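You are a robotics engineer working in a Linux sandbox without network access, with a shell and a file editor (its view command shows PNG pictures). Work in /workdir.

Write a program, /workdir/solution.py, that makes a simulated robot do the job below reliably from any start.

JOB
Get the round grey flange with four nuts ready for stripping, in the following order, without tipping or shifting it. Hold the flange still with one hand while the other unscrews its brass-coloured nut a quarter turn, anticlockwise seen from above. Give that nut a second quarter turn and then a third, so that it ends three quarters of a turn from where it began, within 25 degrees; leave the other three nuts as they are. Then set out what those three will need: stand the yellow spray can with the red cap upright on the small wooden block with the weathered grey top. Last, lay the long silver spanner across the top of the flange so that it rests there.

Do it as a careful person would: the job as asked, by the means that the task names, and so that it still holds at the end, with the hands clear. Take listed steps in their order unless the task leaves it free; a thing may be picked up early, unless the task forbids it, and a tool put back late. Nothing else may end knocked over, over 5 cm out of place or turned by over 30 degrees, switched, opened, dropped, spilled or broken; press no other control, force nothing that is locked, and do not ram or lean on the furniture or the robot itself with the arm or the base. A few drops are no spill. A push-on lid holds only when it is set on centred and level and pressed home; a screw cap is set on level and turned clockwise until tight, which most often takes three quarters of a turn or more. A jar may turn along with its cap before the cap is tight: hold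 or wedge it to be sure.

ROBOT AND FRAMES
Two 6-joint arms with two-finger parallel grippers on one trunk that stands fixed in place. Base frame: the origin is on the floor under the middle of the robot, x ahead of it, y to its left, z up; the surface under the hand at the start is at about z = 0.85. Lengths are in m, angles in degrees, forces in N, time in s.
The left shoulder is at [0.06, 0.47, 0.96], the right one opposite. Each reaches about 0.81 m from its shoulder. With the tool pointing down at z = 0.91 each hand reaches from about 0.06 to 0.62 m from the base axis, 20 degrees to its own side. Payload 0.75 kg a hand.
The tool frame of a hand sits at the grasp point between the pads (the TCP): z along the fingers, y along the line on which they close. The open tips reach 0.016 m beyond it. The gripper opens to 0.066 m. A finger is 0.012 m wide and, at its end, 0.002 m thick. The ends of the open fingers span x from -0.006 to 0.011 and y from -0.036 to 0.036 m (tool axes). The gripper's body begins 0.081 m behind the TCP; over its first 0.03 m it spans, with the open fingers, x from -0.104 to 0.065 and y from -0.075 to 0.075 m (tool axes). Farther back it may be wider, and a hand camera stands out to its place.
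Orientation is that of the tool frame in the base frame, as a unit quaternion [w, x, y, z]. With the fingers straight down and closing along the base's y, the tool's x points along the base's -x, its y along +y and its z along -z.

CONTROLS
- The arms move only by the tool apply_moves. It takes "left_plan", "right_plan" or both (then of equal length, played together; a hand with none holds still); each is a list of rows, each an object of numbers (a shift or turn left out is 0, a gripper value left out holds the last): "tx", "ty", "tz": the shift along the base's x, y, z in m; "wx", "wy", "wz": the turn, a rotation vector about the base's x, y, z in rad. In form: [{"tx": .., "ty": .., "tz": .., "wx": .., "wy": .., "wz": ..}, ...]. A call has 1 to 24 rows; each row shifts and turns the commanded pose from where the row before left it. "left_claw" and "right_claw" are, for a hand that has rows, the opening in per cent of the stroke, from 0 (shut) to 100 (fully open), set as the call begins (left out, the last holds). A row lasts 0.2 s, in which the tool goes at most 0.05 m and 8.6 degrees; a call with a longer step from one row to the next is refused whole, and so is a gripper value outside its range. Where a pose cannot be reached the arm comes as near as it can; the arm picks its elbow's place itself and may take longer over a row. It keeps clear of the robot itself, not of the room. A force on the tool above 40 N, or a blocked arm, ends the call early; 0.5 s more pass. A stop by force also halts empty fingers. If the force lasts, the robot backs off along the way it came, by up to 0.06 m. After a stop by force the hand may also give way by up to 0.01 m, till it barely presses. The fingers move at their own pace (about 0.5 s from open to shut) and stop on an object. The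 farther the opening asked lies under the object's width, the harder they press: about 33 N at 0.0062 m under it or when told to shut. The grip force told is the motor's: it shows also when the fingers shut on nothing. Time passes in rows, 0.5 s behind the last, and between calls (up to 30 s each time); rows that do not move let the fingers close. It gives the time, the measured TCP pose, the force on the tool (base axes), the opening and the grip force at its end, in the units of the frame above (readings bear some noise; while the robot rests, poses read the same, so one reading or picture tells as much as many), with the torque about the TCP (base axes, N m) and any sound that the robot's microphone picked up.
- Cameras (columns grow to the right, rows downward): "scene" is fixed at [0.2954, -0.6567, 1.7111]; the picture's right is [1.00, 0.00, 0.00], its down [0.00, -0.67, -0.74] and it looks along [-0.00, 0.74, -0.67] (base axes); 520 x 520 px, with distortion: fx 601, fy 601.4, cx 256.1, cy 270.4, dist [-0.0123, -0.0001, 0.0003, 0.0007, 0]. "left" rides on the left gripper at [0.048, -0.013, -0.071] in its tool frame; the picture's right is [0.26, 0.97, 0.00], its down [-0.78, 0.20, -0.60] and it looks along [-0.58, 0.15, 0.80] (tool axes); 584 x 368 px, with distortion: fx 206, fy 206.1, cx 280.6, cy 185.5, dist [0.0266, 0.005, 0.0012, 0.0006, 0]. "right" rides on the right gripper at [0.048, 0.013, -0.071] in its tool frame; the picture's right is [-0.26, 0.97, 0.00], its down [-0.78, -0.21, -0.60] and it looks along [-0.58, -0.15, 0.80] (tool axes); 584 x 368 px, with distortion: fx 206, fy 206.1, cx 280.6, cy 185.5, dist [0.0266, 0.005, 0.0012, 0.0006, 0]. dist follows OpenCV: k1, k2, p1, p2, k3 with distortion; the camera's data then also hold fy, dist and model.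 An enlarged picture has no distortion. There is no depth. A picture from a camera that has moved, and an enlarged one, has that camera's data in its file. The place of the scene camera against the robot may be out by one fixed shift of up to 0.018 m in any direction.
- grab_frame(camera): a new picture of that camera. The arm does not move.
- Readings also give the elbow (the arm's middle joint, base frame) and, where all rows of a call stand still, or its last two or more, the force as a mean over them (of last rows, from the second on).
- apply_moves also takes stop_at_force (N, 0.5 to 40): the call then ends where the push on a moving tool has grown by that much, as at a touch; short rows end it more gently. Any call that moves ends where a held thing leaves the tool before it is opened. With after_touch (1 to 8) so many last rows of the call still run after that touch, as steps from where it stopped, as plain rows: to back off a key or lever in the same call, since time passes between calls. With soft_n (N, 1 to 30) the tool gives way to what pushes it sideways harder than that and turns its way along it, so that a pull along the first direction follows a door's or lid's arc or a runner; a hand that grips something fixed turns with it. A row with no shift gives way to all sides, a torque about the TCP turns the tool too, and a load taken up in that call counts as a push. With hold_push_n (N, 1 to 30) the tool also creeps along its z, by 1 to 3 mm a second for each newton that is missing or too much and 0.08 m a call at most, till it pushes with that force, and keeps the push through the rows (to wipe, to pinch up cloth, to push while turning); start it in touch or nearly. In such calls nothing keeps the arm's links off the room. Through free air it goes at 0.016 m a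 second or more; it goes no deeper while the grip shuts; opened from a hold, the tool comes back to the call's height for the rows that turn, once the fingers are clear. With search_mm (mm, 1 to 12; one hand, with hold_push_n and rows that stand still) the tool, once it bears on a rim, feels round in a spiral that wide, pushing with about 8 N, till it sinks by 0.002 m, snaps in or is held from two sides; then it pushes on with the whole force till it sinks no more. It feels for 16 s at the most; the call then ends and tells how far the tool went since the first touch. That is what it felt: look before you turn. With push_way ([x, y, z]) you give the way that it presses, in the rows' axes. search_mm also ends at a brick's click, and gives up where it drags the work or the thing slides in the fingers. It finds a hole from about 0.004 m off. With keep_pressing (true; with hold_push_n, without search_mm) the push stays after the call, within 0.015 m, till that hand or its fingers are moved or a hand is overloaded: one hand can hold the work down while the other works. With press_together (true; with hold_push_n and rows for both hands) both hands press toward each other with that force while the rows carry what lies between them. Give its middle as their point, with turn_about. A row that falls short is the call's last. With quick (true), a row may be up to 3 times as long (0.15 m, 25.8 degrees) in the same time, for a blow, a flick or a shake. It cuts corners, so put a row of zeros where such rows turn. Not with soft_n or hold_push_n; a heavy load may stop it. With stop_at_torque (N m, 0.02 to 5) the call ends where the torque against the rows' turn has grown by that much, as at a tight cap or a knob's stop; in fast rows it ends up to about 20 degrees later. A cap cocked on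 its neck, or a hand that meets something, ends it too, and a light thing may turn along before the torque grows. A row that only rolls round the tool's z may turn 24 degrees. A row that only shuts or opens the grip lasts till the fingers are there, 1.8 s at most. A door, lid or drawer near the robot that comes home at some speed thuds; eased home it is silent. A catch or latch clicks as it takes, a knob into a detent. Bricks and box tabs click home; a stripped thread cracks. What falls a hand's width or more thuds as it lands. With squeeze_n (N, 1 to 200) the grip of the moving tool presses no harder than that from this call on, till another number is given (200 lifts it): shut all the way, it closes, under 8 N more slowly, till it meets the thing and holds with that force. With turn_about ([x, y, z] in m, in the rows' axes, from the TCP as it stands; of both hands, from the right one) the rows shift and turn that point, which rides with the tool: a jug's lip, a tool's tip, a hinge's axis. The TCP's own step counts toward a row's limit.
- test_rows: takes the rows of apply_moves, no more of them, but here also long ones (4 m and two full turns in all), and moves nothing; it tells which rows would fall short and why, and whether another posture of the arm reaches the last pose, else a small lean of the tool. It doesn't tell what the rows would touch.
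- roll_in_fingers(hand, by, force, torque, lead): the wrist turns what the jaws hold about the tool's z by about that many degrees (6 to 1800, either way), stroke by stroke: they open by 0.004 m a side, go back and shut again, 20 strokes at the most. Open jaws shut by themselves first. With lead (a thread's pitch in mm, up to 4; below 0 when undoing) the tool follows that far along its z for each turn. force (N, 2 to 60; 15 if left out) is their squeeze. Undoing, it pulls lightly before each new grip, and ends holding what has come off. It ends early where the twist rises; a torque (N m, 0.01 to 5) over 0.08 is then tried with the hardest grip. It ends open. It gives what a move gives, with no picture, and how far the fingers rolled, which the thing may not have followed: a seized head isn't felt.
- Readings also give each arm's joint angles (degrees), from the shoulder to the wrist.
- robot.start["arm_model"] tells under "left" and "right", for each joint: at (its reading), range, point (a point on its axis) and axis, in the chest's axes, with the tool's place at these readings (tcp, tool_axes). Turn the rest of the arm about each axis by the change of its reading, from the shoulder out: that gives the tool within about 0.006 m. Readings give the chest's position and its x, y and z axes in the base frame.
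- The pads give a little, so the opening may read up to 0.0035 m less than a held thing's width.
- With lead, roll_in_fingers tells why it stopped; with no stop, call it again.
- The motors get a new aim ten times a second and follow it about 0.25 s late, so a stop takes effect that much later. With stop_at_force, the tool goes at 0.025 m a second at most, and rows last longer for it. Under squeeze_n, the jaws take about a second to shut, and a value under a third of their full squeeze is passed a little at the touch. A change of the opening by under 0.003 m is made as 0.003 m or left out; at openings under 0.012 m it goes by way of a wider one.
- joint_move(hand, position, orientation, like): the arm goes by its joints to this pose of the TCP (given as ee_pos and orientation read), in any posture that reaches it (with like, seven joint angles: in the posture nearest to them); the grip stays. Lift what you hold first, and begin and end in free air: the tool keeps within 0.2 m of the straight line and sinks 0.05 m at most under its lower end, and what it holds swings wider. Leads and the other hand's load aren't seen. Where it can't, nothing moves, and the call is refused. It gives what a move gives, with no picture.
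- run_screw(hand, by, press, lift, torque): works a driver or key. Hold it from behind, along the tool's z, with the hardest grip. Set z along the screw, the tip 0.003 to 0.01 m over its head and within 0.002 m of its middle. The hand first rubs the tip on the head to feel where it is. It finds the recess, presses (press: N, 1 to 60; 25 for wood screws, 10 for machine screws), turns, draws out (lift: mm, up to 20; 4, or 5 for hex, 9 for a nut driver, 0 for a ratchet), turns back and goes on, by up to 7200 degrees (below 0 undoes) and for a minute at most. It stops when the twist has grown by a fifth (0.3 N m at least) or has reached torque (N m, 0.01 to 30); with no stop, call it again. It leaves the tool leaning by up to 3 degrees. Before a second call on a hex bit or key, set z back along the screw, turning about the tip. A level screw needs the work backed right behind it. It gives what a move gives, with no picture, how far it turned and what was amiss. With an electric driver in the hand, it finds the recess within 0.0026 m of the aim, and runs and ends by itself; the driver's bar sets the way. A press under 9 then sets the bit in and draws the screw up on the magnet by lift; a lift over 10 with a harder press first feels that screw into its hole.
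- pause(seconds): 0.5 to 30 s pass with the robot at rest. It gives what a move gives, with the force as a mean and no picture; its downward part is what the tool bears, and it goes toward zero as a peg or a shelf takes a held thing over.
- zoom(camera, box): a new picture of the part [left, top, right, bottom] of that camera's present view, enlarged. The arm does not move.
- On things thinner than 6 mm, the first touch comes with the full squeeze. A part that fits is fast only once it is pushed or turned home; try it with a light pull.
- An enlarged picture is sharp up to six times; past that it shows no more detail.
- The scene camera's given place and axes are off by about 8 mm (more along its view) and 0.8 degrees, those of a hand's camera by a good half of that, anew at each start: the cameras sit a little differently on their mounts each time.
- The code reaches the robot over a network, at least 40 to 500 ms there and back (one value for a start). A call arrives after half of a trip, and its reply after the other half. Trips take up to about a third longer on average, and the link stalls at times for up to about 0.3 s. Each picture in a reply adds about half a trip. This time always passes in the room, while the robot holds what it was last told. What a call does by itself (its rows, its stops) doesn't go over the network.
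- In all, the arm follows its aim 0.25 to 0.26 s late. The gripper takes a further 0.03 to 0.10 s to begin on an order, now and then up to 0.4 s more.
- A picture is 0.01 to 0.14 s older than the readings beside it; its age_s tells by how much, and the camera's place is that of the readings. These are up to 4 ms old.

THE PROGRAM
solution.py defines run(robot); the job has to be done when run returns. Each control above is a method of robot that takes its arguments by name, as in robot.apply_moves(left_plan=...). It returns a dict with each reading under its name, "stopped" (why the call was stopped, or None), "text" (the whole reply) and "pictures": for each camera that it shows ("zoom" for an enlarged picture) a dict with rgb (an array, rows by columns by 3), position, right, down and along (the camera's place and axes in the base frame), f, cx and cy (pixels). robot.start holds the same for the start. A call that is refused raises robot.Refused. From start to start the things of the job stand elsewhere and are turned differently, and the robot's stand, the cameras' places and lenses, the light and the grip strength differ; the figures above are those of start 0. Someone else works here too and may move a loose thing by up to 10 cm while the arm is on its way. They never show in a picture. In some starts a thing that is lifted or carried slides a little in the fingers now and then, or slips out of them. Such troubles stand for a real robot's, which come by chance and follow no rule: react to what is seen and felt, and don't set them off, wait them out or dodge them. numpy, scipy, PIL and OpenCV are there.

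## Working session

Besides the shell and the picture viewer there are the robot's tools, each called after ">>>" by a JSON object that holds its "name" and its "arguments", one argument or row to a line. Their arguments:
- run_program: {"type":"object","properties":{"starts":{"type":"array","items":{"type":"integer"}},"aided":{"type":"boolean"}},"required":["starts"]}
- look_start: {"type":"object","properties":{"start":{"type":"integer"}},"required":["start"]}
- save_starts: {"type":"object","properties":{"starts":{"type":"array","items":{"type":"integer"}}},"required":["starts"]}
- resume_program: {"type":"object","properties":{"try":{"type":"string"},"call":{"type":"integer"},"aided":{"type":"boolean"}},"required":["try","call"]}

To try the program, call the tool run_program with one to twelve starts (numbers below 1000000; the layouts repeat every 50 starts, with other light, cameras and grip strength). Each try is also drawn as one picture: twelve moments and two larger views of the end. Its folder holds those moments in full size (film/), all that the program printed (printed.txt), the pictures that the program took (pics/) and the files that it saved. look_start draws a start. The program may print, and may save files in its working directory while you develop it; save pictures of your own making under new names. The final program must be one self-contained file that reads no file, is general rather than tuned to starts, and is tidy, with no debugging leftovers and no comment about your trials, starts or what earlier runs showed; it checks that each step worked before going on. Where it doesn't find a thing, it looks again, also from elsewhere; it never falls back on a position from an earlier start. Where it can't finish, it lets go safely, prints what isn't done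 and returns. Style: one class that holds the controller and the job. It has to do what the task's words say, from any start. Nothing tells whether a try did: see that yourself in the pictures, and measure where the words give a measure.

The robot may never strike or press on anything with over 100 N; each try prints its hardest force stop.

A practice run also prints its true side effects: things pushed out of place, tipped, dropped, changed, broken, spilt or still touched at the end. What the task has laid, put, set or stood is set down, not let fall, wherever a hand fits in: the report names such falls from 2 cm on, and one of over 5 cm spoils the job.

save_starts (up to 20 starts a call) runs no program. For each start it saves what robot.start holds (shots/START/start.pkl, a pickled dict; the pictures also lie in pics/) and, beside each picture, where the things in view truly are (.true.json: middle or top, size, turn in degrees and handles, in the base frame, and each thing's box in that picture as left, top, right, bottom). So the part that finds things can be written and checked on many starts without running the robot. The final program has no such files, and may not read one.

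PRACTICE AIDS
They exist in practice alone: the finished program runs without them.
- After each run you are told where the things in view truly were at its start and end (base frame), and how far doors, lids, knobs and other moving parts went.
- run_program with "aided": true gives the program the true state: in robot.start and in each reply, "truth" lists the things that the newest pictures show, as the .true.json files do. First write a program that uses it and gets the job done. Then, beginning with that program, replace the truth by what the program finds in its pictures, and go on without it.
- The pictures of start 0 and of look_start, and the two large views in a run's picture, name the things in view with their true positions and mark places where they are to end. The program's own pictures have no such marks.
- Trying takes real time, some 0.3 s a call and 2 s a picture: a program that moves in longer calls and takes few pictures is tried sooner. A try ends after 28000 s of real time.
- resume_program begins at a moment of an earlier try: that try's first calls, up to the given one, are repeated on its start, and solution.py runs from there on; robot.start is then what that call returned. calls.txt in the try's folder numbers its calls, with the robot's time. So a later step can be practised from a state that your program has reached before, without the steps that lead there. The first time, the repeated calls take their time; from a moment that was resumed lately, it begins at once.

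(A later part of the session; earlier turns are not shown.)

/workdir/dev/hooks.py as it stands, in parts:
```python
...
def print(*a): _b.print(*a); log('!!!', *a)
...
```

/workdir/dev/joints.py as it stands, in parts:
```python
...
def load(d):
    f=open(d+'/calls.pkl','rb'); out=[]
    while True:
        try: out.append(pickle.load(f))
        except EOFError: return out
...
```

>>> {"name": "run_program", "arguments": {
  "starts": [59,52,63,70],
  "aided": true
}}

```text
start 59: the program ran to its end; ended at 1013 s after 459 calls; force stops 1, the hardest at 40 N; side effects: bench spanner was dropped, not set down; bench spanner was let fall 7 cm into its place; picture: runs/027_start59/film.png
truly, at the start (base frame, m): bolted pipe flange middle [0.386, 0.037, 0.867], turned 9.0 degrees; brass flange nut middle [0.342, 0.069, 0.896], turned to 1080.0 degrees (shut 0.0, open 1440.0); rust remover middle [0.34, -0.248, 0.967], turned -140.0 degrees; weathered block middle [0.338, -0.121, 0.87], turned 167.0 degrees; bench spanner middle [0.355, 0.275, 0.853], turned 139.0 degrees; nut collar middle [0.342, 0.069, 0.89], slid to 0.0053 (shut -0.001, open 0.009); zinc flange nut middle [0.354, -0.007, 0.891], turned to -0.0 degrees (shut 0.0, open 1440.0); nut collar middle [0.354, -0.007, 0.885], slid to -0.0 (shut -0.001, open 0.009); rusty flange nut middle [0.418, 0.081, 0.891], turned to -0.0 degrees (shut 0.0, open 1440.0); nut collar middle [0.418, 0.081, 0.885], slid to -0.0 (shut -0.001, open 0.009); black flange nut middle [0.43, 0.005, 0.891], turned to -0.0 degrees (shut 0.0, open 1440.0); nut collar middle [0.43, 0.005, 0.885], slid to -0.0 (shut -0.001, open 0.009); inner nail middle [0.54, -0.1, 0.93], slid to 0.0 (shut 0.0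, open 0.03); outer nail middle [0.54, -0.03, 0.93], slid to 0.0 (shut 0.0, open 0.03); black screw middle [0.54, -0.19, 0.902], slid to 0.029 (shut 0.0, open 0.029); second brass screw middle [0.54, -0.27, 0.931], slid to 0.0 (shut 0.0, open 0.029)
truly, at the end (base frame, m): bolted pipe flange middle [0.387, 0.036, 0.867], turned 9.0 degrees; brass flange nut middle [0.343, 0.067, 0.896], turned to 1080.0 degrees (shut 0.0, open 1440.0); rust remover middle [0.34, -0.248, 0.967], turned -140.0 degrees; weathered block middle [0.338, -0.121, 0.87], turned 167.0 degrees; bench spanner middle [0.379, 0.058, 0.887], turned 105.0 degrees; impact wrench socket middle [0.568, -0.622, 1.087], turned to 0.0 degrees (shut 0.0, open 360.0); impact driver chuck middle [0.606, -0.732, 1.087], turned to 0.0 degrees (shut 0.0, open 360.0); trigger middle [0.641, -0.516, 1.029], slid to -0.0 (shut 0.0, open 0.008); trigger middle [0.641, -0.624, 1.029], slid to -0.0 (shut 0.0, open 0.008); bracket with rivet middle [0.53, 0.39, 0.885], turned 90.0 degrees; impact wrench middle [0.666, -0.625, 1.019], turned 178.0 degrees; first brass screw middle [0.54, -0.35, 0.931], slid to 0.0 (shut 0.0, open 0.029); cordless drill chuck middle [0.586, -0.838, 1.087], turned to 0.0 degrees (shut 0.0, open 360.0); cordless riveter middle [0.65, -0.515, 1.012], turned -179.0 degrees; trigger middle [0.641, -0.734, 1.029], slid to -0.0 (shut 0.0, open 0.008); direction switch middle [0.662, -0.741, 1.051], slid to 0.006 (shut -0.006, open 0.006)
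truly, parts that move: brass flange nut turns from 0 (shut) to 1440 (open) degrees: 1080 at the start, 1080 to 1080 on the way, 1080 at the end; nut collar slides from -1 (shut) to 9 (open) mm: 5.3 at the start, -0 to 5.3 on the way, -0 at the end; zinc flange nut turns from 0 (shut) to 1440 (open) degrees: -0 at the start, -0 to -0 on the way, -0 at the end; rusty flange nut turns from 0 (shut) to 1440 (open) degrees: -0 at the start, -0 to -0 on the way, 0 at the end; black flange nut turns from 0 (shut) to 1440 (open) degrees: -0 at the start, -0 to -0 on the way, -0 at the end; inner nail slides from 0 (shut) to 30 (open) mm: 0 at the start, 0 to 0 on the way, 0 at the end; outer nail slides from 0 (shut) to 30 (open) mm: 0 at the start, 0 to 0 on the way, 0 at the end; black screw slides from 0 (shut) to 29 (open) mm: 29 at the start, 29 to 29 on the way, 29 at the end
Trouble: the spanner is not between the fingers.
Trouble: the spanner is not between the fingers.
Trouble: the spanner is not between the fingers.
cycle 0 True
cycle 1 True
Trouble: the fingers do not get down beside the spanner.
Trouble: the spanner is not between the fingers.
cycle 2 True
cycle 3 True

start 52: the program ran to its end; ended at 621 s after 323 calls; force stops 1, the hardest at 40 N; side effects: none; picture: runs/027_start52/film.png
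truly, at the start (base frame, m): bolted pipe flange middle [0.49, 0.148, 0.867], turned -120.0 degrees; brass flange nut middle [0.542, 0.162, 0.896], turned to 1080.0 degrees (shut 0.0, open 1440.0); rust remover middle [0.335, -0.303, 0.967], turned -4.0 degrees; weathered block middle [0.262, -0.039, 0.87], turned -119.0 degrees; bench spanner middle [0.304, 0.401, 0.853], turned 50.0 degrees; black flange nut middle [0.438, 0.134, 0.891], turned to -0.0 degrees (shut 0.0, open 1440.0); nut collar middle [0.438, 0.134, 0.885], slid to -0.0 (shut -0.001, open 0.009); zinc flange nut middle [0.476, 0.2, 0.891], turned to -0.0 degrees (shut 0.0, open 1440.0); rusty flange nut middle [0.504, 0.096, 0.891], turned to -0.0 degrees (shut 0.0, open 1440.0); inner nail middle [0.54, -0.1, 0.93], slid to 0.0 (shut 0.0, open 0.03); outer nail middle [0.54, -0.03, 0.93], slid to 0.0 (shut 0.0, open 0.03); black screw middle [0.54, -0.19, 0.902], slid to 0.029 (shut 0.0, open 0.029); pine trial beam middle [0.54, -0.19, 0.885], turned 90.0 degrees; second brass screw middle [0.54, -0.27, 0.931], slid to 0.0 (shut 0.0, open 0.029); bracket with rivet middle [0.53, 0.39, 0.885], turned 90.0 degrees; first brass screw middle [0.54, -0.35, 0.931], slid to 0.0 (shut 0.0, open 0.029)
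truly, at the end (base frame, m): bolted pipe flange middle [0.492, 0.151, 0.867], turned -117.0 degrees; brass flange nut middle [0.544, 0.168, 0.896], turned to 1080.0 degrees (shut 0.0, open 1440.0); rust remover middle [0.335, -0.303, 0.967], turned -4.0 degrees; weathered block middle [0.262, -0.039, 0.87], turned -119.0 degrees; bench spanner middle [0.483, 0.159, 0.887], turned 151.0 degrees; impact wrench socket middle [0.568, -0.622, 1.087], turned to 0.0 degrees (shut 0.0, open 360.0); impact driver chuck middle [0.606, -0.732, 1.087], turned to 0.0 degrees (shut 0.0, open 360.0); trigger middle [0.641, -0.624, 1.029], slid to -0.0 (shut 0.0, open 0.008); zinc flange nut middle [0.476, 0.203, 0.891], turned to -0.0 degrees (shut 0.0, open 1440.0); nut collar middle [0.476, 0.203, 0.885], slid to -0.0 (shut -0.001, open 0.009); bracket with rivet middle [0.53, 0.39, 0.885], turned 90.0 degrees; first brass screw middle [0.54, -0.35, 0.931], slid to 0.0 (shut 0.0, open 0.029); impact wrench middle [0.666, -0.625, 1.019], turned 178.0 degrees; black flange nut middle [0.441, 0.135, 0.891], turned to -0.0 degrees (shut 0.0, open 1440.0); cordless riveter middle [0.65, -0.515, 1.012], turned -179.0 degrees; nut collar middle [0.441, 0.135, 0.885], slid to -0.0 (shut -0.001, open 0.009)
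truly, parts that move: brass flange nut turns from 0 (shut) to 1440 (open) degrees: 1080 at the start, 1080 to 1080 on the way, 1080 at the end; black flange nut turns from 0 (shut) to 1440 (open) degrees: -0 at the start, -0 to -0 on the way, -0 at the end; nut collar slides from -1 (shut) to 9 (open) mm: -0 at the start, -0 to 5.3 on the way, -0 at the end; zinc flange nut turns from 0 (shut) to 1440 (open) degrees: -0 at the start, -0 to -0 on the way, -0 at the end; rusty flange nut turns from 0 (shut) to 1440 (open) degrees: -0 at the start, -0 to -0 on the way, -0 at the end; inner nail slides from 0 (shut) to 30 (open) mm: 0 at the start, 0 to 0 on the way, 0 at the end; outer nail slides from 0 (shut) to 30 (open) mm: 0 at the start, 0 to 0 on the way, 0 at the end; black screw slides from 0 (shut) to 29 (open) mm: 29 at the start, 29 to 29 on the way, 29 at the end
cycle 0 True
cycle 1 True
cycle 2 True
Trouble: the spanner is not where it was.
cycle 3 True

start 63: the program ran to its end; ended at 605 s after 279 calls; force stops 0; side effects: none; picture: runs/027_start63/film.png
truly, at the start (base frame, m): bolted pipe flange middle [0.535, 0.148, 0.867], turned -34.0 degrees; brass flange nut middle [0.525, 0.201, 0.896], turned to 1080.0 degrees (shut 0.0, open 1440.0); rust remover middle [0.377, -0.356, 0.967], turned 19.0 degrees; weathered block middle [0.297, -0.027, 0.87], turned -46.0 degrees; bench spanner middle [0.256, 0.319, 0.853], turned 110.0 degrees; zinc flange nut middle [0.482, 0.138, 0.891], turned to -0.0 degrees (shut 0.0, open 1440.0); impact wrench socket middle [0.568, -0.622, 1.087], turned to 0.0 degrees (shut 0.0, open 360.0); nut collar middle [0.482, 0.138, 0.885], slid to -0.0 (shut -0.001, open 0.009); nut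 collar middle [0.525, 0.201, 0.89], slid to 0.0053 (shut -0.001, open 0.009); first brass screw middle [0.54, -0.35, 0.931], slid to 0.0 (shut 0.0, open 0.029); trigger middle [0.641, -0.516, 1.029], slid to -0.0 (shut 0.0, open 0.008); black flange nut middle [0.545, 0.095, 0.891], turned to -0.0 degrees (shut 0.0, open 1440.0); second brass screw middle [0.54, -0.27, 0.931], slid to 0.0 (shut 0.0, open 0.029); rusty flange nut middle [0.588, 0.158, 0.891], turned to -0.0 degrees (shut 0.0, open 1440.0); nut collar middle [0.588, 0.158, 0.885], slid to -0.0 (shut -0.001, open 0.009); trigger middle [0.641, -0.624, 1.029], slid to -0.0 (shut 0.0, open 0.008)
truly, at the end (base frame, m): bolted pipe flange middle [0.535, 0.148, 0.867], turned -34.0 degrees; brass flange nut middle [0.525, 0.201, 0.896], turned to 1080.1 degrees (shut 0.0, open 1440.0); rust remover middle [0.377, -0.356, 0.967], turned 19.0 degrees; weathered block middle [0.297, -0.027, 0.87], turned -46.0 degrees; bench spanner middle [0.56, 0.127, 0.887], turned -40.0 degrees; impact wrench socket middle [0.568, -0.622, 1.087], turned to 0.0 degrees (shut 0.0, open 360.0); impact driver chuck middle [0.606, -0.732, 1.087], turned to 0.0 degrees (shut 0.0, open 360.0); trigger middle [0.641, -0.624, 1.029], slid to -0.0 (shut 0.0, open 0.008); first brass screw middle [0.54, -0.35, 0.931], slid to 0.0 (shut 0.0, open 0.029); bracket with rivet middle [0.53, 0.39, 0.885], turned 90.0 degrees; impact wrench middle [0.666, -0.625, 1.019], turned 178.0 degrees; cordless riveter middle [0.65, -0.515, 1.012], turned -179.0 degrees; trigger middle [0.641, -0.734, 1.029], slid to -0.0 (shut 0.0, open 0.008); nut collar middle [0.525, 0.201, 0.89], slid to 0.0053 (shut -0.001, open 0.009); cordless drill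 chuck middle [0.586, -0.838, 1.087], turned to 0.0 degrees (shut 0.0, open 360.0); zinc flange nut middle [0.482, 0.138, 0.891], turned to 0.0 degrees (shut 0.0, open 1440.0)
truly, parts that move: brass flange nut turns from 0 (shut) to 1440 (open) degrees: 1080 at the start, 1080 to 1080.1 on the way, 1080.1 at the end; zinc flange nut turns from 0 (shut) to 1440 (open) degrees: -0 at the start, -0 to -0 on the way, 0 at the end; impact wrench socket turns from 0 (shut) to 360 (open) degrees: 0 at the start, 0 to 0 on the way, 0 at the end; nut collar slides from -1 (shut) to 9 (open) mm: -0 at the start, -0 to 5.3 on the way, 5.3 at the end; first brass screw slides from 0 (shut) to 29 (open) mm: 0 at the start, 0 to 0 on the way, 0 at the end; trigger slides from 0 (shut) to 8 (open) mm: -0 at the start, -0 to -0 on the way, -0 at the end; black flange nut turns from 0 (shut) to 1440 (open) degrees: -0 at the start, -0 to -0 on the way, -0 at the end; second brass screw slides from 0 (shut) to 29 (open) mm: 0 at the start, 0 to 0 on the way, 0 at the end
Trouble: the spanner is not under the fingers.
cycle 0 True
cycle 1 True
cycle 2 True
cycle 3 True

start 70: the program ran to its end; ended at 549 s after 256 calls; force stops 0; side effects: bench spanner was dropped, not set down; bench spanner was let fall 7 cm into its place; picture: runs/027_start70/film.png
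truly, at the start (base frame, m): bolted pipe flange middle [0.501, 0.177, 0.867], turned -179.0 degrees; brass flange nut middle [0.54, 0.14, 0.896], turned to 1080.0 degrees (shut 0.0, open 1440.0); rust remover middle [0.392, -0.266, 0.967], turned 147.0 degrees; weathered block middle [0.418, -0.066, 0.87], turned 13.0 degrees; bench spanner middle [0.384, 0.341, 0.853], turned 90.0 degrees; rusty flange nut middle [0.464, 0.138, 0.891], turned to -0.0 degrees (shut 0.0, open 1440.0); black flange nut middle [0.462, 0.214, 0.891], turned to -0.0 degrees (shut 0.0, open 1440.0); nut collar middle [0.464, 0.138, 0.885], slid to -0.0 (shut -0.001, open 0.009); nut collar middle [0.462, 0.214, 0.885], slid to -0.0 (shut -0.001, open 0.009); nut collar middle [0.54, 0.14, 0.89], slid to 0.0053 (shut -0.001, open 0.009); zinc flange nut middle [0.538, 0.216, 0.891], turned to -0.0 degrees (shut 0.0, open 1440.0); nut collar middle [0.538, 0.216, 0.885], slid to -0.0 (shut -0.001, open 0.009); outer nail middle [0.59, -0.08, 0.93], slid to 0.0 (shut 0.0, open 0.03); inner nail middle [0.59, -0.15, 0.93], slid to 0.0 (shut 0.0, open 0.03); bracket with rivet middle [0.58, 0.34, 0.885], turned 90.0 degrees; pine trial beam middle [0.59, -0.24, 0.885], turned 90.0 degrees
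truly, at the end (base frame, m): bolted pipe flange middle [0.501, 0.177, 0.867], turned -179.0 degrees; brass flange nut middle [0.54, 0.14, 0.896], turned to 1080.0 degrees (shut 0.0, open 1440.0); rust remover middle [0.392, -0.266, 0.967], turned 147.0 degrees; weathered block middle [0.418, -0.066, 0.87], turned 13.0 degrees; bench spanner middle [0.461, 0.254, 0.866], turned 20.0 degrees; impact wrench socket middle [0.618, -0.672, 1.087], turned to 0.0 degrees (shut 0.0, open 360.0); black flange nut middle [0.462, 0.214, 0.891], turned to -0.0 degrees (shut 0.0, open 1440.0); nut collar middle [0.462, 0.214, 0.885], slid to -0.0 (shut -0.001, open 0.009); zinc flange nut middle [0.538, 0.216, 0.891], turned to -0.0 degrees (shut 0.0, open 1440.0); rusty flange nut middle [0.464, 0.138, 0.891], turned to -0.0 degrees (shut 0.0, open 1440.0); nut collar middle [0.538, 0.216, 0.885], slid to -0.0 (shut -0.001, open 0.009); nut collar middle [0.464, 0.138, 0.885], slid to -0.0 (shut -0.001, open 0.009); bracket with rivet middle [0.58, 0.34, 0.885], turned 90.0 degrees; trigger middle [0.691, -0.566, 1.029], slid to -0.0 (shut 0.0, open 0.008); impact driver chuck middle [0.656, -0.782, 1.087], turned to 0.0 degrees (shut 0.0, open 360.0); cable splice middle [0.56, 0.52, 0.857], turned 90.0 degrees
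truly, parts that move: brass flange nut turns from 0 (shut) to 1440 (open) degrees: 1080 at the start, 1080 to 1080 on the way, 1080 at the end; rusty flange nut turns from 0 (shut) to 1440 (open) degrees: -0 at the start, -0 to -0 on the way, -0 at the end; black flange nut turns from 0 (shut) to 1440 (open) degrees: -0 at the start, -0 to -0 on the way, -0 at the end; nut collar slides from -1 (shut) to 9 (open) mm: -0 at the start, -0 to 5.3 on the way, -0 at the end; zinc flange nut turns from 0 (shut) to 1440 (open) degrees: -0 at the start, -0 to -0 on the way, -0 at the end; outer nail slides from 0 (shut) to 30 (open) mm: 0 at the start, 0 to 0 on the way, 0 at the end; inner nail slides from 0 (shut) to 30 (open) mm: 0 at the start, 0 to 0 on the way, 0 at the end; trigger slides from 0 (shut) to 8 (open) mm: -0 at the start, -0 to -0 on the way, -0 at the end
cycle 0 True
Trouble: the spanner is not under the fingers.
Trouble: the fingers do not get down beside the spanner.
Trouble: the spanner is not under the fingers.
Trouble: the spanner is not under the fingers.
Trouble: the spanner is not under the fingers.
Trouble: the fingers do not get down beside the spanner.
Trouble: the spanner is not under the fingers.
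Trouble: the spanner is not under the fingers.
cycle 1 False
```

```bash
cd /workdir; for s in 59 52 63 70; do echo "--- $s"; grep -E "^@@|^!!! T|== drag" runs/027_start$s/log.txt | cut -c1-150; done
```

```text
--- 59
@@ dropped r 0.091 cross 50 ([0.39, 0.135, 0.853], 159.0, 0) flange ([0.386, 0.037, 0.867], 9.0, 0)
@@ recover
== drag_spanner_free
!!! Trouble: the spanner is not between the fingers.
!!! Trouble: the spanner is not between the fingers.
== drag_spanner_free
!!! Trouble: the spanner is not between the fingers.
@@ result True ([0.386, 0.038, 0.887], -166.0, 180) flange ([0.386, 0.036, 0.867], 9.0, 0)
@@ dropped r 0.046 cross 37 ([0.374, 0.072, 0.887], -30.0, 180) flange ([0.386, 0.036, 0.867], 9.0, 0)
@@ recover
@@ result True ([0.384, 0.034, 0.887], 15.0, 180) flange ([0.386, 0.036, 0.867], 10.0, 0)
@@ dropped r 0.055 cross -18 ([0.386, 0.077, 0.887], -75.0, 0) flange ([0.386, 0.036, 0.867], 10.0, 0)
@@ recover
!!! Trouble: the fingers do not get down beside the spanner.
!!! Trouble: the spanner is not between the fingers.
@@ result True ([0.388, 0.059, 0.887], 87.0, 0) flange ([0.387, 0.036, 0.867], 9.0, 0)
@@ dropped r 0.116 cross -54 ([0.361, 0.147, 0.853], -129.0, 0) flange ([0.387, 0.036, 0.867], 9.0, 0)
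@@ recover
@@ result True ([0.379, 0.058, 0.887], 105.0, 0) flange ([0.387, 0.036, 0.867], 9.0, 0)
--- 52
@@ dropped r 0.057 cross 49 ([0.431, 0.244, 0.864], 35.0, 170) flange ([0.49, 0.148, 0.867], -120.0, 0)
@@ recover
@@ result True ([0.488, 0.143, 0.889], 59.0, 169) flange ([0.49, 0.148, 0.867], -120.0, 0)
@@ dropped r 0.033 cross -45 ([0.476, 0.172, 0.887], -29.0, 180) flange ([0.49, 0.148, 0.867], -120.0, 0)
@@ recover
@@ result True ([0.496, 0.155, 0.887], -127.0, 180) flange ([0.49, 0.148, 0.867], -120.0, 0)
@@ dropped r 0.109 cross -16 ([0.458, 0.25, 0.853], 7.0, 180) flange ([0.492, 0.152, 0.867], -118.0, 0)
@@ recover
@@ result True ([0.507, 0.173, 0.887], 55.0, 180) flange ([0.492, 0.152, 0.867], -118.0, 0)
@@ dropped r 0.077 cross -41 ([0.413, 0.207, 0.853], 83.0, 180) flange ([0.492, 0.152, 0.867], -118.0, 0)
@@ recover
== drag_spanner_free
!!! Trouble: the spanner is not where it was.
@@ result True ([0.483, 0.159, 0.887], 151.0, 180) flange ([0.492, 0.151, 0.867], -117.0, 0)
--- 63
@@ dropped r 0.07 cross 73 ([0.475, 0.234, 0.853], -156.0, 180) flange ([0.535, 0.148, 0.867], -34.0, 0)
@@ recover
== drag_spanner_free
!!! Trouble: the spanner is not under the fingers.
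@@ result True ([0.549, 0.134, 0.887], 134.0, 180) flange ([0.535, 0.148, 0.867], -34.0, 0)
@@ dropped r 0.081 cross -18 ([0.425, 0.169, 0.853], 71.0, 0) flange ([0.535, 0.148, 0.867], -34.0, 0)
@@ recover
@@ result True ([0.552, 0.13, 0.887], -47.0, 0) flange ([0.535, 0.148, 0.867], -34.0, 0)
@@ dropped r 0.033 cross -86 ([0.504, 0.148, 0.897], -101.0, 12) flange ([0.535, 0.148, 0.867], -34.0, 0)
@@ recover
@@ result True ([0.561, 0.127, 0.887], -41.0, 0) flange ([0.535, 0.148, 0.867], -34.0, 0)
@@ dropped r 0.039 cross 36 ([0.537, 0.152, 0.887], 40.0, 180) flange ([0.535, 0.148, 0.867], -34.0, 0)
@@ recover
@@ result True ([0.56, 0.127, 0.887], -40.0, 180) flange ([0.535, 0.148, 0.867], -34.0, 0)
--- 70
@@ dropped r 0.114 cross -44 ([0.4, 0.227, 0.853], 49.0, 0) flange ([0.501, 0.177, 0.867], -179.0, 0)
@@ recover
@@ result True ([0.5, 0.179, 0.887], -94.0, 0) flange ([0.501, 0.177, 0.867], -179.0, 0)
@@ dropped r 0.058 cross 86 ([0.461, 0.254, 0.866], 20.0, 174) flange ([0.501, 0.177, 0.867], -179.0, 0)
@@ recover
== drag_spanner_free
!!! Trouble: the spanner is not under the fingers.
!!! Trouble: the fingers do not get down beside the spanner.
== drag_spanner_free
!!! Trouble: the spanner is not under the fingers.
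== drag_spanner_free
!!! Trouble: the spanner is not under the fingers.
== drag_spanner_free
!!! Trouble: the spanner is not under the fingers.
!!! Trouble: the fingers do not get down beside the spanner.
== drag_spanner_free
!!! Trouble: the spanner is not under the fingers.
== drag_spanner_free
!!! Trouble: the spanner is not under the fingers.
@@ result False ([0.461, 0.254, 0.866], 20.0, 174) flange ([0.501, 0.177, 0.867], -179.0, 0)
```

```bash
cd /workdir; awk '/@@ dropped/{c++} c==4' runs/027_start59/log.txt | grep -v "best_fit\|face_brass\|fit_nut\|settle\|^  v[0-9]\|skew\|level" | cut -c1-190 | tail -42; grep -n "left the tool\|heard" runs/027_start59/log.txt | cut -c1-130
```

```text
#425 t934 L1 left_claw=100.0 [341.6 96.8 1127.6] cmd [0.0 0.0 0.0] 0d err [0.0 -0.3 0.4] rot 2.2 F [-10 15 -11] gap 65.7 0N o [1165.3] 0 
#426 t938 L13 [321.2 186.4 1038.7] cmd [-21.3 94.8 -82.9] 6d err [0.9 -5.2 -6.0] rot 3.7 F [11 -13 6] gap 65.7 0N o [1165.3] -0 
  > spanner_on_flange () -> False
  > plan_spanner () -> (([-25.8 0.0 15.7] yaw -0.0 tilt 178.0), ([18.7 -15.1 34.0] yaw -39.0 tilt 0.0))
  > hemmed_in () -> False
== pick_spanner
#428 t946 L23 [372.5 173.8 968.2] cmd [56.0 -17.9 -78.2] 98d err [-4.7 5.3 7.7] rot 1.4 F [-13 10 -4] gap 65.7 0N o [1165.3] 0 
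#429 t948 L3 [377.5 169.1 953.7] cmd [4.7 -5.3 -15.0] 0d err [0.3 0.6 0.5] rot 1.3 F [-11 9 -1] gap 65.7 0N o [1165.3] 1 
#431 t950 L5 [382.4 165.1 919.4] cmd [2.1 -1.8 -38.1] 1d err [2.8 -2.2 3.8] rot 1.5 F [2 -4 7] gap 65.7 0N o [1165.3] 0 
#432 t952 L3 [380.1 167.3 903.3] cmd [-2.8 2.2 -15.8] 0d err [0.5 0.0 -0.3] rot 1.6 F [3 -2 7] gap 65.7 0N o [1165.3] -1 
#434 t954 L1 left_claw=60.6 [379.8 168.0 901.4] cmd [0.0 0.0 0.0] 0d err [-0.3 0.7 -1.9] rot 1.4 F [1 -1 5] gap 39.7 0N o [1165.3] -0 
#435 t956 L3 [380.4 166.6 884.1] cmd [-1.4 -2.0 -19.3] 0d err [2.0 0.6 2.0] rot 1.4 F [3 -2 6] gap 39.7 0N o [1165.3] 0 
#436 t957 L2 [377.6 165.5 876.2] cmd [-2.0 -0.6 -8.1] 0d err [-0.8 -0.5 0.2] rot 1.4 F [2 -3 6] gap 39.7 0N o [1165.3] -1 
#437 t960 L14 hold_push_n=3 [377.6 165.6 865.5] cmd [0.0 0.0 0.0] 0d err [0.0 0.1 -10.7] rot 1.4 F [3 -3 10] gap 39.7 0N o [1165.3] 0 
#438 t964 L14 hold_push_n=3 [377.6 165.6 865.6] cmd [0.0 0.0 0.0] 0d err [0.0 0.0 0.1] rot 1.4 F [2 -1 8] gap 39.7 0N o [1165.3] 0 
#439 t966 L1 left_claw=0.0 [375.9 166.6 865.4] cmd [0.0 0.0 0.0] 0d err [-1.7 1.0 -0.2] rot 1.2 F [4 -2 12] gap 15.8 21N o [1165.3] -0 
#440 t968 L6 [371.6 169.6 891.8] cmd [0.0 0.0 50.0] 1d err [-4.3 3.0 -23.6] rot 2.4 F [-2 1 -12] gap 15.8 21N o [1165.3] 0 
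#441 t969 L4 [376.6 164.9 914.9] cmd [4.3 -3.0 23.6] 0d err [0.7 -1.7 -0.5] rot 2.6 F [-1 -0 -11] gap 15.8 21N o [1165.3] 0 
#442 t975 L24 [392.0 31.2 978.1] cmd [10.0 -130.7 47.2] 125d err [5.4 -3.0 16.0] rot 2.8 F [7 -9 7] gap 15.8 21N o [1165.3] 0 
#443 t976 L2 [391.8 31.6 956.9] cmd [0.0 -0.0 -12.6] 0d err [-0.2 0.4 -8.6] rot 3.6 F [14 -18 4] gap 15.8 21N o [1165.3] 0 
#445 t979 L3 [386.8 35.1 922.7] cmd [-4.9 2.2 -20.2] 1d err [-0.1 1.3 -14.0] rot 4.9 F [18 -24 -1] gap 15.8 21N o [1165.3] 0 
#446 t980 L2 [387.3 33.2 920.6] cmd [0.1 -1.3 -9.2] 0d err [0.4 -0.6 7.1] rot 4.4 F [18 -24 2] gap 15.8 21N o [1165.3] 1 
#447 t981 L2 [386.1 34.6 909.9] cmd [-0.4 0.6 -7.9] 0d err [-0.8 0.8 -2.8] rot 4.6 F [18 -24 0] gap 15.8 21N o [1165.3] -1 
#448 t985 L14 hold_push_n=3 [386.1 34.9 898.7] cmd [0.0 0.0 0.0] 0d err [0.0 0.3 -11.2] rot 3.4 F [16 -20 8] gap 15.8 21N o [1165.3] 0 
#449 t989 L14 hold_push_n=3 [386.1 34.8 898.7] cmd [0.0 0.0 0.0] 0d err [0.0 -0.1 0.0] rot 3.1 F [10 -11 5] gap 15.8 21N o [1165.3] -1 
== put_down
#450 t992 L14 hold_push_n=3 [386.8 33.7 898.3] cmd [0.0 0.0 0.0] 0d err [0.7 -1.1 -0.4] rot 2.5 F [4 -5 2] gap 15.8 21N o [1165.3] -1 
== let_go
  = slope 2.3 in at_rest [377.6 58.2 886.3]
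#451 t994 L1 left_claw=48.5 [386.6 33.4 897.6] cmd [0.0 0.0 0.0] 0d err [-0.2 -0.3 -0.7] rot 2.5 F [10 -14 3] gap 31.9 0N o [1165.3] 0 
#452 t996 L3 [384.8 34.0 918.5] cmd [0.0 0.0 18.0] 3d err [-1.8 0.6 2.9] rot 2.5 F [-19 25 -6] gap 31.9 0N o [1165.3] -0 
#453 t998 L10 [388.0 32.2 988.4] cmd [3.8 -0.3 69.1] 0d err [-0.6 -1.5 0.8] rot 2.5 F [-15 20 -7] gap 31.9 0N o [1165.3] -0 
#454 t1000 L1 left_claw=100.0 [388.6 32.3 983.4] cmd [0.0 0.0 0.0] 0d err [0.6 0.1 -5.0] rot 2.9 F [12 -16 5] gap 65.7 0N o [1165.3] -0 
#455 t1004 L15 [343.9 102.7 1041.1] cmd [-47.7 73.4 64.1] 25d err [3.0 -3.0 -6.4] rot 3.9 F [13 -17 7] gap 65.7 0N o [1165.3] -0 
  = slope -0.3 in at_rest [380.3 56.6 884.1]
  > spanner_on_flange () -> True
  > fit (([381.1 56.7 882.1] yaw 105.1 tilt 1.1), 0.9685, 0.9621) moved [0.8 0.1 -2.1]
  = truth {'centre': [0.379, 0.058, 0.887], 'yaw': 105.0, 'tilt': 0}
== withdraw
#458 t1012 L13 [307.4 383.8 1169.6] cmd [-39.6 278.4 116.4] 32d err [3.1 2.7 12.1] rot 2.7 F [12 -6 10] gap 65.7 0N o [1165.3] -0 
@@ result True ([0.379, 0.058, 0.887], 105.0, 0) flange ([0.387, 0.036, 0.867], 9.0, 0)
!!! cycle 3 True
151:#84 t189 L14 [422.4 143.3 960.1] cmd [-27.3 -122.5 35.0] 36d err [29.9 104.9 8.9] rot 31.8 F [13 -13 4] gap 0.0 17N o [1165.2]
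152:    stopped in row 5 (left hand): the held thing left the tool; the commanded pose is now the measured one
201:#112 t250 L14 [408.8 63.1 971.5] cmd [-51.9 -117.9 33.4] 37d err [18.8 25.6 21.3] rot 8.2 F [6 -7 3] gap 0.0 17N o [1165.2] -1
202:    stopped in row 10 (left hand): the held thing left the tool; the commanded pose is now the measured one
287:#166 t364 L15 [447.8 159.7 958.8] cmd [-59.7 -135.1 30.8] 26d err [58.4 121.3 9.1] rot 23.7 F [9 -9 5] gap 0.0 16N o [1165.3] 
288:    stopped in row 4 (left hand): the held thing left the tool; the commanded pose is now the measured one
634:#345 t753 L24 [386.2 91.1 1025.3] cmd [1.9 -36.0 57.0] 114d err [-1.0 32.6 19.8] rot 111.1 F [11 -12 8] gap 0.0 16N o [1165.3]
635:    stopped in row 5 (left hand): the held thing left the tool; the commanded pose is now the measured one
```

```bash
cd /workdir/dev; cat > t_sptruth.py <<'E'
import glob,pickle,sys,os
last=None
for f in sorted(glob.glob(f'/workdir/runs/{sys.argv[1]}/v*.pkl')):
    v=pickle.load(open(f,'rb')); t=v['truth'].get('bench spanner',{}); k=(tuple(t.get('centre',[])),t.get('yaw'),t.get('tilt'))
    if k!=last: print(os.path.basename(f)[:-4],*k,'gap',round(v['gaps']['left']*1000),end=' | ')
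    last=k
E
python3 t_sptruth.py 027_start59; echo; grep -n "@@ dropped" -B14 ../runs/027_start59/log.txt | grep "left_claw=48" | cut -c1-90;  grep -n "@@ dropped" -B14 ../runs/027_start52/log.txt | grep "left_claw=48" | cut -c1-90; grep -n "@@ dropped" -B14 ../runs/027_start63/log.txt | grep "left_claw=48" | cut -c1-90; tail -3 ../runs/027_start59/calls.txt
```

```text
v000_left (0.355, 0.275, 0.853) 139.0 0 gap 66 | v036_scene (0.39, 0.135, 0.853) 159.0 0 gap 66 | v069_left (0.432, 0.154, 0.853) 158.0 0 gap 66 | v090_scene (0.434, 0.156, 0.853) 158.0 0 gap 66 | v118_scene (0.416, 0.139, 0.853) 169.0 180 gap 66 | v151_left (0.44, 0.175, 0.854) 169.0 179 gap 66 | v172_scene (0.443, 0.172, 0.853) 167.0 180 gap 66 | v195_left (0.388, 0.038, 0.958) -167.0 179 gap 16 | v206_left (0.386, 0.038, 0.887) -166.0 180 gap 66 | v233_scene (0.374, 0.072, 0.887) -30.0 180 gap 66 | v257_left (0.386, 0.038, 0.949) 13.0 177 gap 16 | v269_left (0.384, 0.034, 0.887) 15.0 180 gap 66 | v297_scene (0.386, 0.077, 0.887) -75.0 0 gap 66 | v321_scene (0.386, 0.077, 0.887) -76.0 0 gap 66 | v351_scene (0.386, 0.077, 0.887) -71.0 0 gap 66 | v377_left (0.386, 0.058, 0.915) 87.0 2 gap 16 | v389_left (0.388, 0.059, 0.887) 87.0 0 gap 66 | v419_scene (0.361, 0.147, 0.853) -129.0 0 gap 66 | v444_left (0.385, 0.056, 0.946) 105.0 2 gap 16 | v456_left (0.379, 0.058, 0.887) 105.0 0 gap 66 | 
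68-#31 t79 L1 left_claw=48.5 [382.6 125.9 967.2] cmd [0.0 0.0 0.0] 0d err [0.0 -0.4 0.3] r
407-#228 t507 L1 left_claw=48.5 [373.3 74.8 939.4] cmd [0.0 0.0 0.0] 0d err [2.4 1.5 3.8] 
532-#292 t648 L1 left_claw=48.5 [416.8 57.2 944.7] cmd [0.0 0.0 0.0] 0d err [-0.7 -0.3 -0.
767-#414 t908 L1 left_claw=48.5 [374.2 164.8 945.2] cmd [0.0 0.0 0.0] 0d err [0.3 0.6 0.8]
68-#31 t74 L1 left_claw=48.5 [464.4 197.8 959.1] cmd [0.0 0.0 0.0] 0d err [0.0 -0.1 0.0] r
187-#94 t196 L1 left_claw=48.5 [477.3 169.8 939.8] cmd [0.0 0.0 0.0] 0d err [0.4 -0.3 3.5]
311-#157 t315 L1 left_claw=48.5 [467.2 248.7 945.3] cmd [0.0 0.0 0.0] 0d err [-0.1 0.2 2.5
428-#218 t428 L1 left_claw=48.5 [439.8 174.5 945.7] cmd [0.0 0.0 0.0] 0d err [-0.4 -0.3 3.
67-#30 t75 L1 left_claw=48.5 [514.3 211.8 961.4] cmd [0.0 0.0 0.0] 0d err [1.3 0.7 1.9] ro
224-#111 t246 L1 left_claw=48.5 [467.4 175.2 944.9] cmd [0.0 0.0 0.0] 0d err [0.1 0.0 0.3]
343-#174 t385 L1 left_claw=48.5 [511.4 181.6 931.8] cmd [0.0 0.0 0.0] 0d err [0.1 0.1 0.8]
470-#238 t516 L1 left_claw=48.5 [505.8 174.0 980.2] cmd [0.0 0.0 0.0] 0d err [-0.1 0.2 0.1
457 1008.0 s zoom
458 1012.0 s apply_moves
459 1012.4 s grab_frame
```

```bash
cd /workdir; printf 'def run(robot):\n    robot.pause(seconds=0.5)\n' > solution.py; grep -n "@@ result" -B2 runs/027_start59/log.txt | grep "#" | cut -c1-40
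```

```text
367-#208 t463 L16 [309.4 382.4 1171.9] c
491-#271 t602 L17 [306.4 383.3 1173.9] c
724-#391 t861 L14 [309.3 379.3 1171.2] c
847-#458 t1012 L13 [307.4 383.8 1169.6] 
```

>>> {"name": "resume_program", "arguments": {
  "try": "027_start59",
  "call": 391
}}

```text
start 59: the program ran to its end; ended at 863 s after 1 calls; force stops 1, the hardest at 40 N; side effects: bench spanner was dropped, not set down; bench spanner was let fall 7 cm into its place; picture: runs/028_start59/film.png
truly, at the start (base frame, m): bolted pipe flange middle [0.386, 0.037, 0.867], turned 9.0 degrees; brass flange nut middle [0.342, 0.069, 0.896], turned to 1080.0 degrees (shut 0.0, open 1440.0); rust remover middle [0.34, -0.248, 0.967], turned -140.0 degrees; weathered block middle [0.338, -0.121, 0.87], turned 167.0 degrees; bench spanner middle [0.355, 0.275, 0.853], turned 139.0 degrees; nut collar middle [0.342, 0.069, 0.89], slid to 0.0053 (shut -0.001, open 0.009); zinc flange nut middle [0.354, -0.007, 0.891], turned to -0.0 degrees (shut 0.0, open 1440.0); nut collar middle [0.354, -0.007, 0.885], slid to -0.0 (shut -0.001, open 0.009); rusty flange nut middle [0.418, 0.081, 0.891], turned to -0.0 degrees (shut 0.0, open 1440.0); nut collar middle [0.418, 0.081, 0.885], slid to -0.0 (shut -0.001, open 0.009); black flange nut middle [0.43, 0.005, 0.891], turned to -0.0 degrees (shut 0.0, open 1440.0); nut collar middle [0.43, 0.005, 0.885], slid to -0.0 (shut -0.001, open 0.009); inner nail middle [0.54, -0.1, 0.93], slid to 0.0 (shut 0.0, open 0.03); outer nail middle [0.54, -0.03, 0.93], slid to 0.0 (shut 0.0, open 0.03); black screw middle [0.54, -0.19, 0.902], slid to 0.029 (shut 0.0, open 0.029); second brass screw middle [0.54, -0.27, 0.931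], slid to 0.0 (shut 0.0, open 0.029)
truly, at the end (base frame, m): bolted pipe flange middle [0.387, 0.036, 0.867], turned 9.0 degrees; brass flange nut middle [0.343, 0.067, 0.896], turned to 1080.0 degrees (shut 0.0, open 1440.0); rust remover middle [0.34, -0.248, 0.967], turned -140.0 degrees; weathered block middle [0.338, -0.121, 0.87], turned 167.0 degrees; bench spanner middle [0.388, 0.059, 0.887], turned 87.0 degrees; impact wrench socket middle [0.568, -0.622, 1.087], turned to 0.0 degrees (shut 0.0, open 360.0); impact driver chuck middle [0.606, -0.732, 1.087], turned to 0.0 degrees (shut 0.0, open 360.0); trigger middle [0.641, -0.624, 1.029], slid to -0.0 (shut 0.0, open 0.008); bracket with rivet middle [0.53, 0.39, 0.885], turned 90.0 degrees; impact wrench middle [0.666, -0.625, 1.019], turned 178.0 degrees; first brass screw middle [0.54, -0.35, 0.931], slid to 0.0 (shut 0.0, open 0.029); cordless drill chuck middle [0.586, -0.838, 1.087], turned to 0.0 degrees (shut 0.0, open 360.0); cordless riveter middle [0.65, -0.515, 1.012], turned -179.0 degrees; trigger middle [0.641, -0.734, 1.029], slid to -0.0 (shut 0.0, open 0.008); direction switch middle [0.662, -0.741, 1.051], slid to 0.006 (shut -0.006, open 0.006); nut collar middle [0.343, 0.067, 0.89], slid to 0.0052 (shut -0.001, open 0.009)
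truly, parts that move: brass flange nut turns from 0 (shut) to 1440 (open) degrees: 1080 at the start, 1080 to 1080 on the way, 1080 at the end; nut collar slides from -1 (shut) to 9 (open) mm: 5.3 at the start, -0 to 5.3 on the way, 5.2 at the end; zinc flange nut turns from 0 (shut) to 1440 (open) degrees: -0 at the start, -0 to -0 on the way, -0 at the end; rusty flange nut turns from 0 (shut) to 1440 (open) degrees: -0 at the start, -0 to -0 on the way, 0 at the end; black flange nut turns from 0 (shut) to 1440 (open) degrees: -0 at the start, -0 to -0 on the way, -0 at the end; inner nail slides from 0 (shut) to 30 (open) mm: 0 at the start, 0 to 0 on the way, 0 at the end; outer nail slides from 0 (shut) to 30 (open) mm: 0 at the start, 0 to 0 on the way, 0 at the end; black screw slides from 0 (shut) to 29 (open) mm: 29 at the start, 29 to 29 on the way, 29 at the end
```

>>> {"name": "resume_program", "arguments": {
  "try": "027_start59",
  "call": 271
}}

```text
start 59: the program ran to its end; ended at 604 s after 1 calls; force stops 0; side effects: none; picture: runs/029_start59/film.png
truly, at the start (base frame, m): bolted pipe flange middle [0.386, 0.037, 0.867], turned 9.0 degrees; brass flange nut middle [0.342, 0.069, 0.896], turned to 1080.0 degrees (shut 0.0, open 1440.0); rust remover middle [0.34, -0.248, 0.967], turned -140.0 degrees; weathered block middle [0.338, -0.121, 0.87], turned 167.0 degrees; bench spanner middle [0.355, 0.275, 0.853], turned 139.0 degrees; nut collar middle [0.342, 0.069, 0.89], slid to 0.0053 (shut -0.001, open 0.009); zinc flange nut middle [0.354, -0.007, 0.891], turned to -0.0 degrees (shut 0.0, open 1440.0); nut collar middle [0.354, -0.007, 0.885], slid to -0.0 (shut -0.001, open 0.009); rusty flange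 nut middle [0.418, 0.081, 0.891], turned to -0.0 degrees (shut 0.0, open 1440.0); nut collar middle [0.418, 0.081, 0.885], slid to -0.0 (shut -0.001, open 0.009); black flange nut middle [0.43, 0.005, 0.891], turned to -0.0 degrees (shut 0.0, open 1440.0); nut collar middle [0.43, 0.005, 0.885], slid to -0.0 (shut -0.001, open 0.009); inner nail middle [0.54, -0.1, 0.93], slid to 0.0 (shut 0.0, open 0.03); outer nail middle [0.54, -0.03, 0.93], slid to 0.0 (shut 0.0, open 0.03); black screw middle [0.54, -0.19, 0.902], slid to 0.029 (shut 0.0, open 0.029); second brass screw middle [0.54, -0.27, 0.931], slid to 0.0 (shut 0.0, open 0.029)
truly, at the end (base frame, m): bolted pipe flange middle [0.386, 0.036, 0.867], turned 10.0 degrees; brass flange nut middle [0.342, 0.067, 0.896], turned to 1080.0 degrees (shut 0.0, open 1440.0); rust remover middle [0.34, -0.248, 0.967], turned -140.0 degrees; weathered block middle [0.338, -0.121, 0.87], turned 167.0 degrees; bench spanner middle [0.384, 0.034, 0.887], turned 15.0 degrees; impact wrench socket middle [0.568, -0.622, 1.087], turned to 0.0 degrees (shut 0.0, open 360.0); impact driver chuck middle [0.606, -0.732, 1.087], turned to 0.0 degrees (shut 0.0, open 360.0); trigger middle [0.641, -0.624, 1.029], slid to -0.0 (shut 0.0, open 0.008); bracket with rivet middle [0.53, 0.39, 0.885], turned 90.0 degrees; impact wrench middle [0.666, -0.625, 1.019], turned 178.0 degrees; first brass screw middle [0.54, -0.35, 0.931], slid to 0.0 (shut 0.0, open 0.029); cordless drill chuck middle [0.586, -0.838, 1.087], turned to 0.0 degrees (shut 0.0, open 360.0); cordless riveter middle [0.65, -0.515, 1.012], turned -179.0 degrees; trigger middle [0.641, -0.734, 1.029], slid to -0.0 (shut 0.0, open 0.008); direction switch middle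 [0.662, -0.741, 1.051], slid to 0.006 (shut -0.006, open 0.006); nut collar middle [0.342, 0.067, 0.89], slid to 0.0052 (shut -0.001, open 0.009)
truly, parts that move: brass flange nut turns from 0 (shut) to 1440 (open) degrees: 1080 at the start, 1080 to 1080 on the way, 1080 at the end; nut collar slides from -1 (shut) to 9 (open) mm: 5.3 at the start, -0 to 5.3 on the way, 5.2 at the end; zinc flange nut turns from 0 (shut) to 1440 (open) degrees: -0 at the start, -0 to -0 on the way, -0 at the end; rusty flange nut turns from 0 (shut) to 1440 (open) degrees: -0 at the start, -0 to -0 on the way, -0 at the end; black flange nut turns from 0 (shut) to 1440 (open) degrees: -0 at the start, -0 to -0 on the way, -0 at the end; inner nail slides from 0 (shut) to 30 (open) mm: 0 at the start, 0 to 0 on the way, 0 at the end; outer nail slides from 0 (shut) to 30 (open) mm: 0 at the start, 0 to 0 on the way, 0 at the end; black screw slides from 0 (shut) to 29 (open) mm: 29 at the start, 29 to 29 on the way, 29 at the end
```

```bash
cd /workdir; awk '/@@ dropped/{c++} c==2' runs/027_start70/log.txt | grep -E "best_fit \(spanner|^  v[0-9]+_left|hemmed|plan_drag|!!!|slope" | cut -c1-150 | head -44
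```

```text
  > best_fit (spanner, 0.8) -> ([460.0 265.2 852.5] yaw 23.2 tilt 0.2)
  v103_left
  v104_left
  v107_left
  > best_fit (spanner, 2) -> ([463.1 253.4 854.2] yaw 17.2 tilt 0.6)
  > hemmed_in () -> True
  v108_left
  > plan_drag () -> (([-77.2 -0.0 17.3] yaw 180.0 tilt 162.0), [-0.065  0.     0.   ])
  v111_left
  v114_left
!!! Trouble: the spanner is not under the fingers.
  > best_fit (spanner, 0.8) -> ([460.8 264.9 852.3] yaw 23.2 tilt 0.2)
  v121_left
  v122_left
  v125_left
  > best_fit (spanner, 2) -> None
  > best_fit (spanner, 6) -> ([463.0 255.3 862.3] yaw 17.2 tilt 3.1)
  = slope 2.2 in at_rest [463.0 255.3 862.3]
  > hemmed_in () -> False
  v129_left
  = slope 6.0 in at_rest [466.7 263.4 874.8]
  v131_left
  = slope 6.8 in at_rest [467.7 263.3 874.6]
!!! Trouble: the fingers do not get down beside the spanner.
  > best_fit (spanner, 0.8) -> ([461.2 265.2 852.5] yaw 23.2 tilt 0.2)
  v146_left
  v147_left
  v150_left
  > best_fit (spanner, 2) -> None
  > best_fit (spanner, 6) -> ([459.2 253.6 860.2] yaw -163.9 tilt 3.2)
  > hemmed_in () -> True
  v151_left
  > plan_drag () -> (([77.2 0.0 17.3] yaw -0.0 tilt 162.0), [-0.065  0.     0.   ])
  v154_left
!!! Trouble: the spanner is not under the fingers.
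  > best_fit (spanner, 0.8) -> ([460.6 265.5 852.5] yaw 23.2 tilt 0.2)
  v159_left
  v160_left
  v163_left
  > best_fit (spanner, 2) -> ([463.7 252.3 853.3] yaw 16.3 tilt 0.7)
  > hemmed_in () -> True
  v164_left
  > plan_drag () -> (([-77.2 -0.0 17.3] yaw 180.0 tilt 162.0), [-0.0736  0.0425  0.    ])
  v167_left
```

```bash
cd /workdir; ls; ls dev src; wc -l src/*.py; cat solution.py | head; cat dev/mk.py
```

```text
dev
pics
runs
shots
solution.py
src
start0
dev:
around.sh
base.py
calib.py
cols.py
drop.py
e1.py
e10.py
e2.py
e3.py
e4.py
e5.py
e6.py
e7.py
e8.py
e9.py
ed.py
f1.pkl
f2.pkl
full.py
grid.py
hooks.py
joints.py
lay.pkl
layouts.py
lib.py
m.png
m2.png
mk.py
mont.py
o1.txt
o2.txt
rect.py
scenes_0.png
scenes_12.png
scenes_18.png
scenes_6.png
sec.sh
show.py
src_012
src_013
src_014
src_019
src_022
src_024
src_026
sum.py
t_23.py
t_66.py
t_73.py
t_aside.py
t_b2.py
t_bare.py
t_bias.py
t_calls.py
t_can.py
t_can2.py
t_can3.py
t_cb.py
t_clip.py
t_cv.py
t_dims.py
t_dims2.py
t_drag.py
t_expo.py
t_fl.py
t_fl2.py
t_h23.py
t_hold.py
t_inrun.py
t_lev.py
t_moves.py
t_nut.py
t_pickz.py
t_places.py
t_plan.py
t_plan2.py
t_plan3.py
t_scene.py
t_scene2.py
t_seek.py
t_shift.py
t_skew.py
t_sp.py
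t_sp3.py
t_sp4.py
t_spl.py
t_sptruth.py
t_spv.py
t_tips.py
t_tmp.py
t_truth.py
t_wrist.py
topview.py
unused.py

src:
a_head.py
b_geom.py
c_vision.py
d_body.py
e_plan.py
f_job.py
   40 src/a_head.py
   97 src/b_geom.py
  445 src/c_vision.py
  172 src/d_body.py
  202 src/e_plan.py
  715 src/f_job.py
 1671 total
def run(robot):
    robot.pause(seconds=0.5)
import sys,glob
src=''.join(open(f).read() for f in sorted(glob.glob('/workdir/src/*.py')))
if sys.argv[1]!='final': src+=open('/workdir/dev/hooks.py').read()+open('/workdir/dev/'+sys.argv[1]).read()
compile(src,'solution.py','exec'); open('/workdir/solution.py','w').write(src)
```

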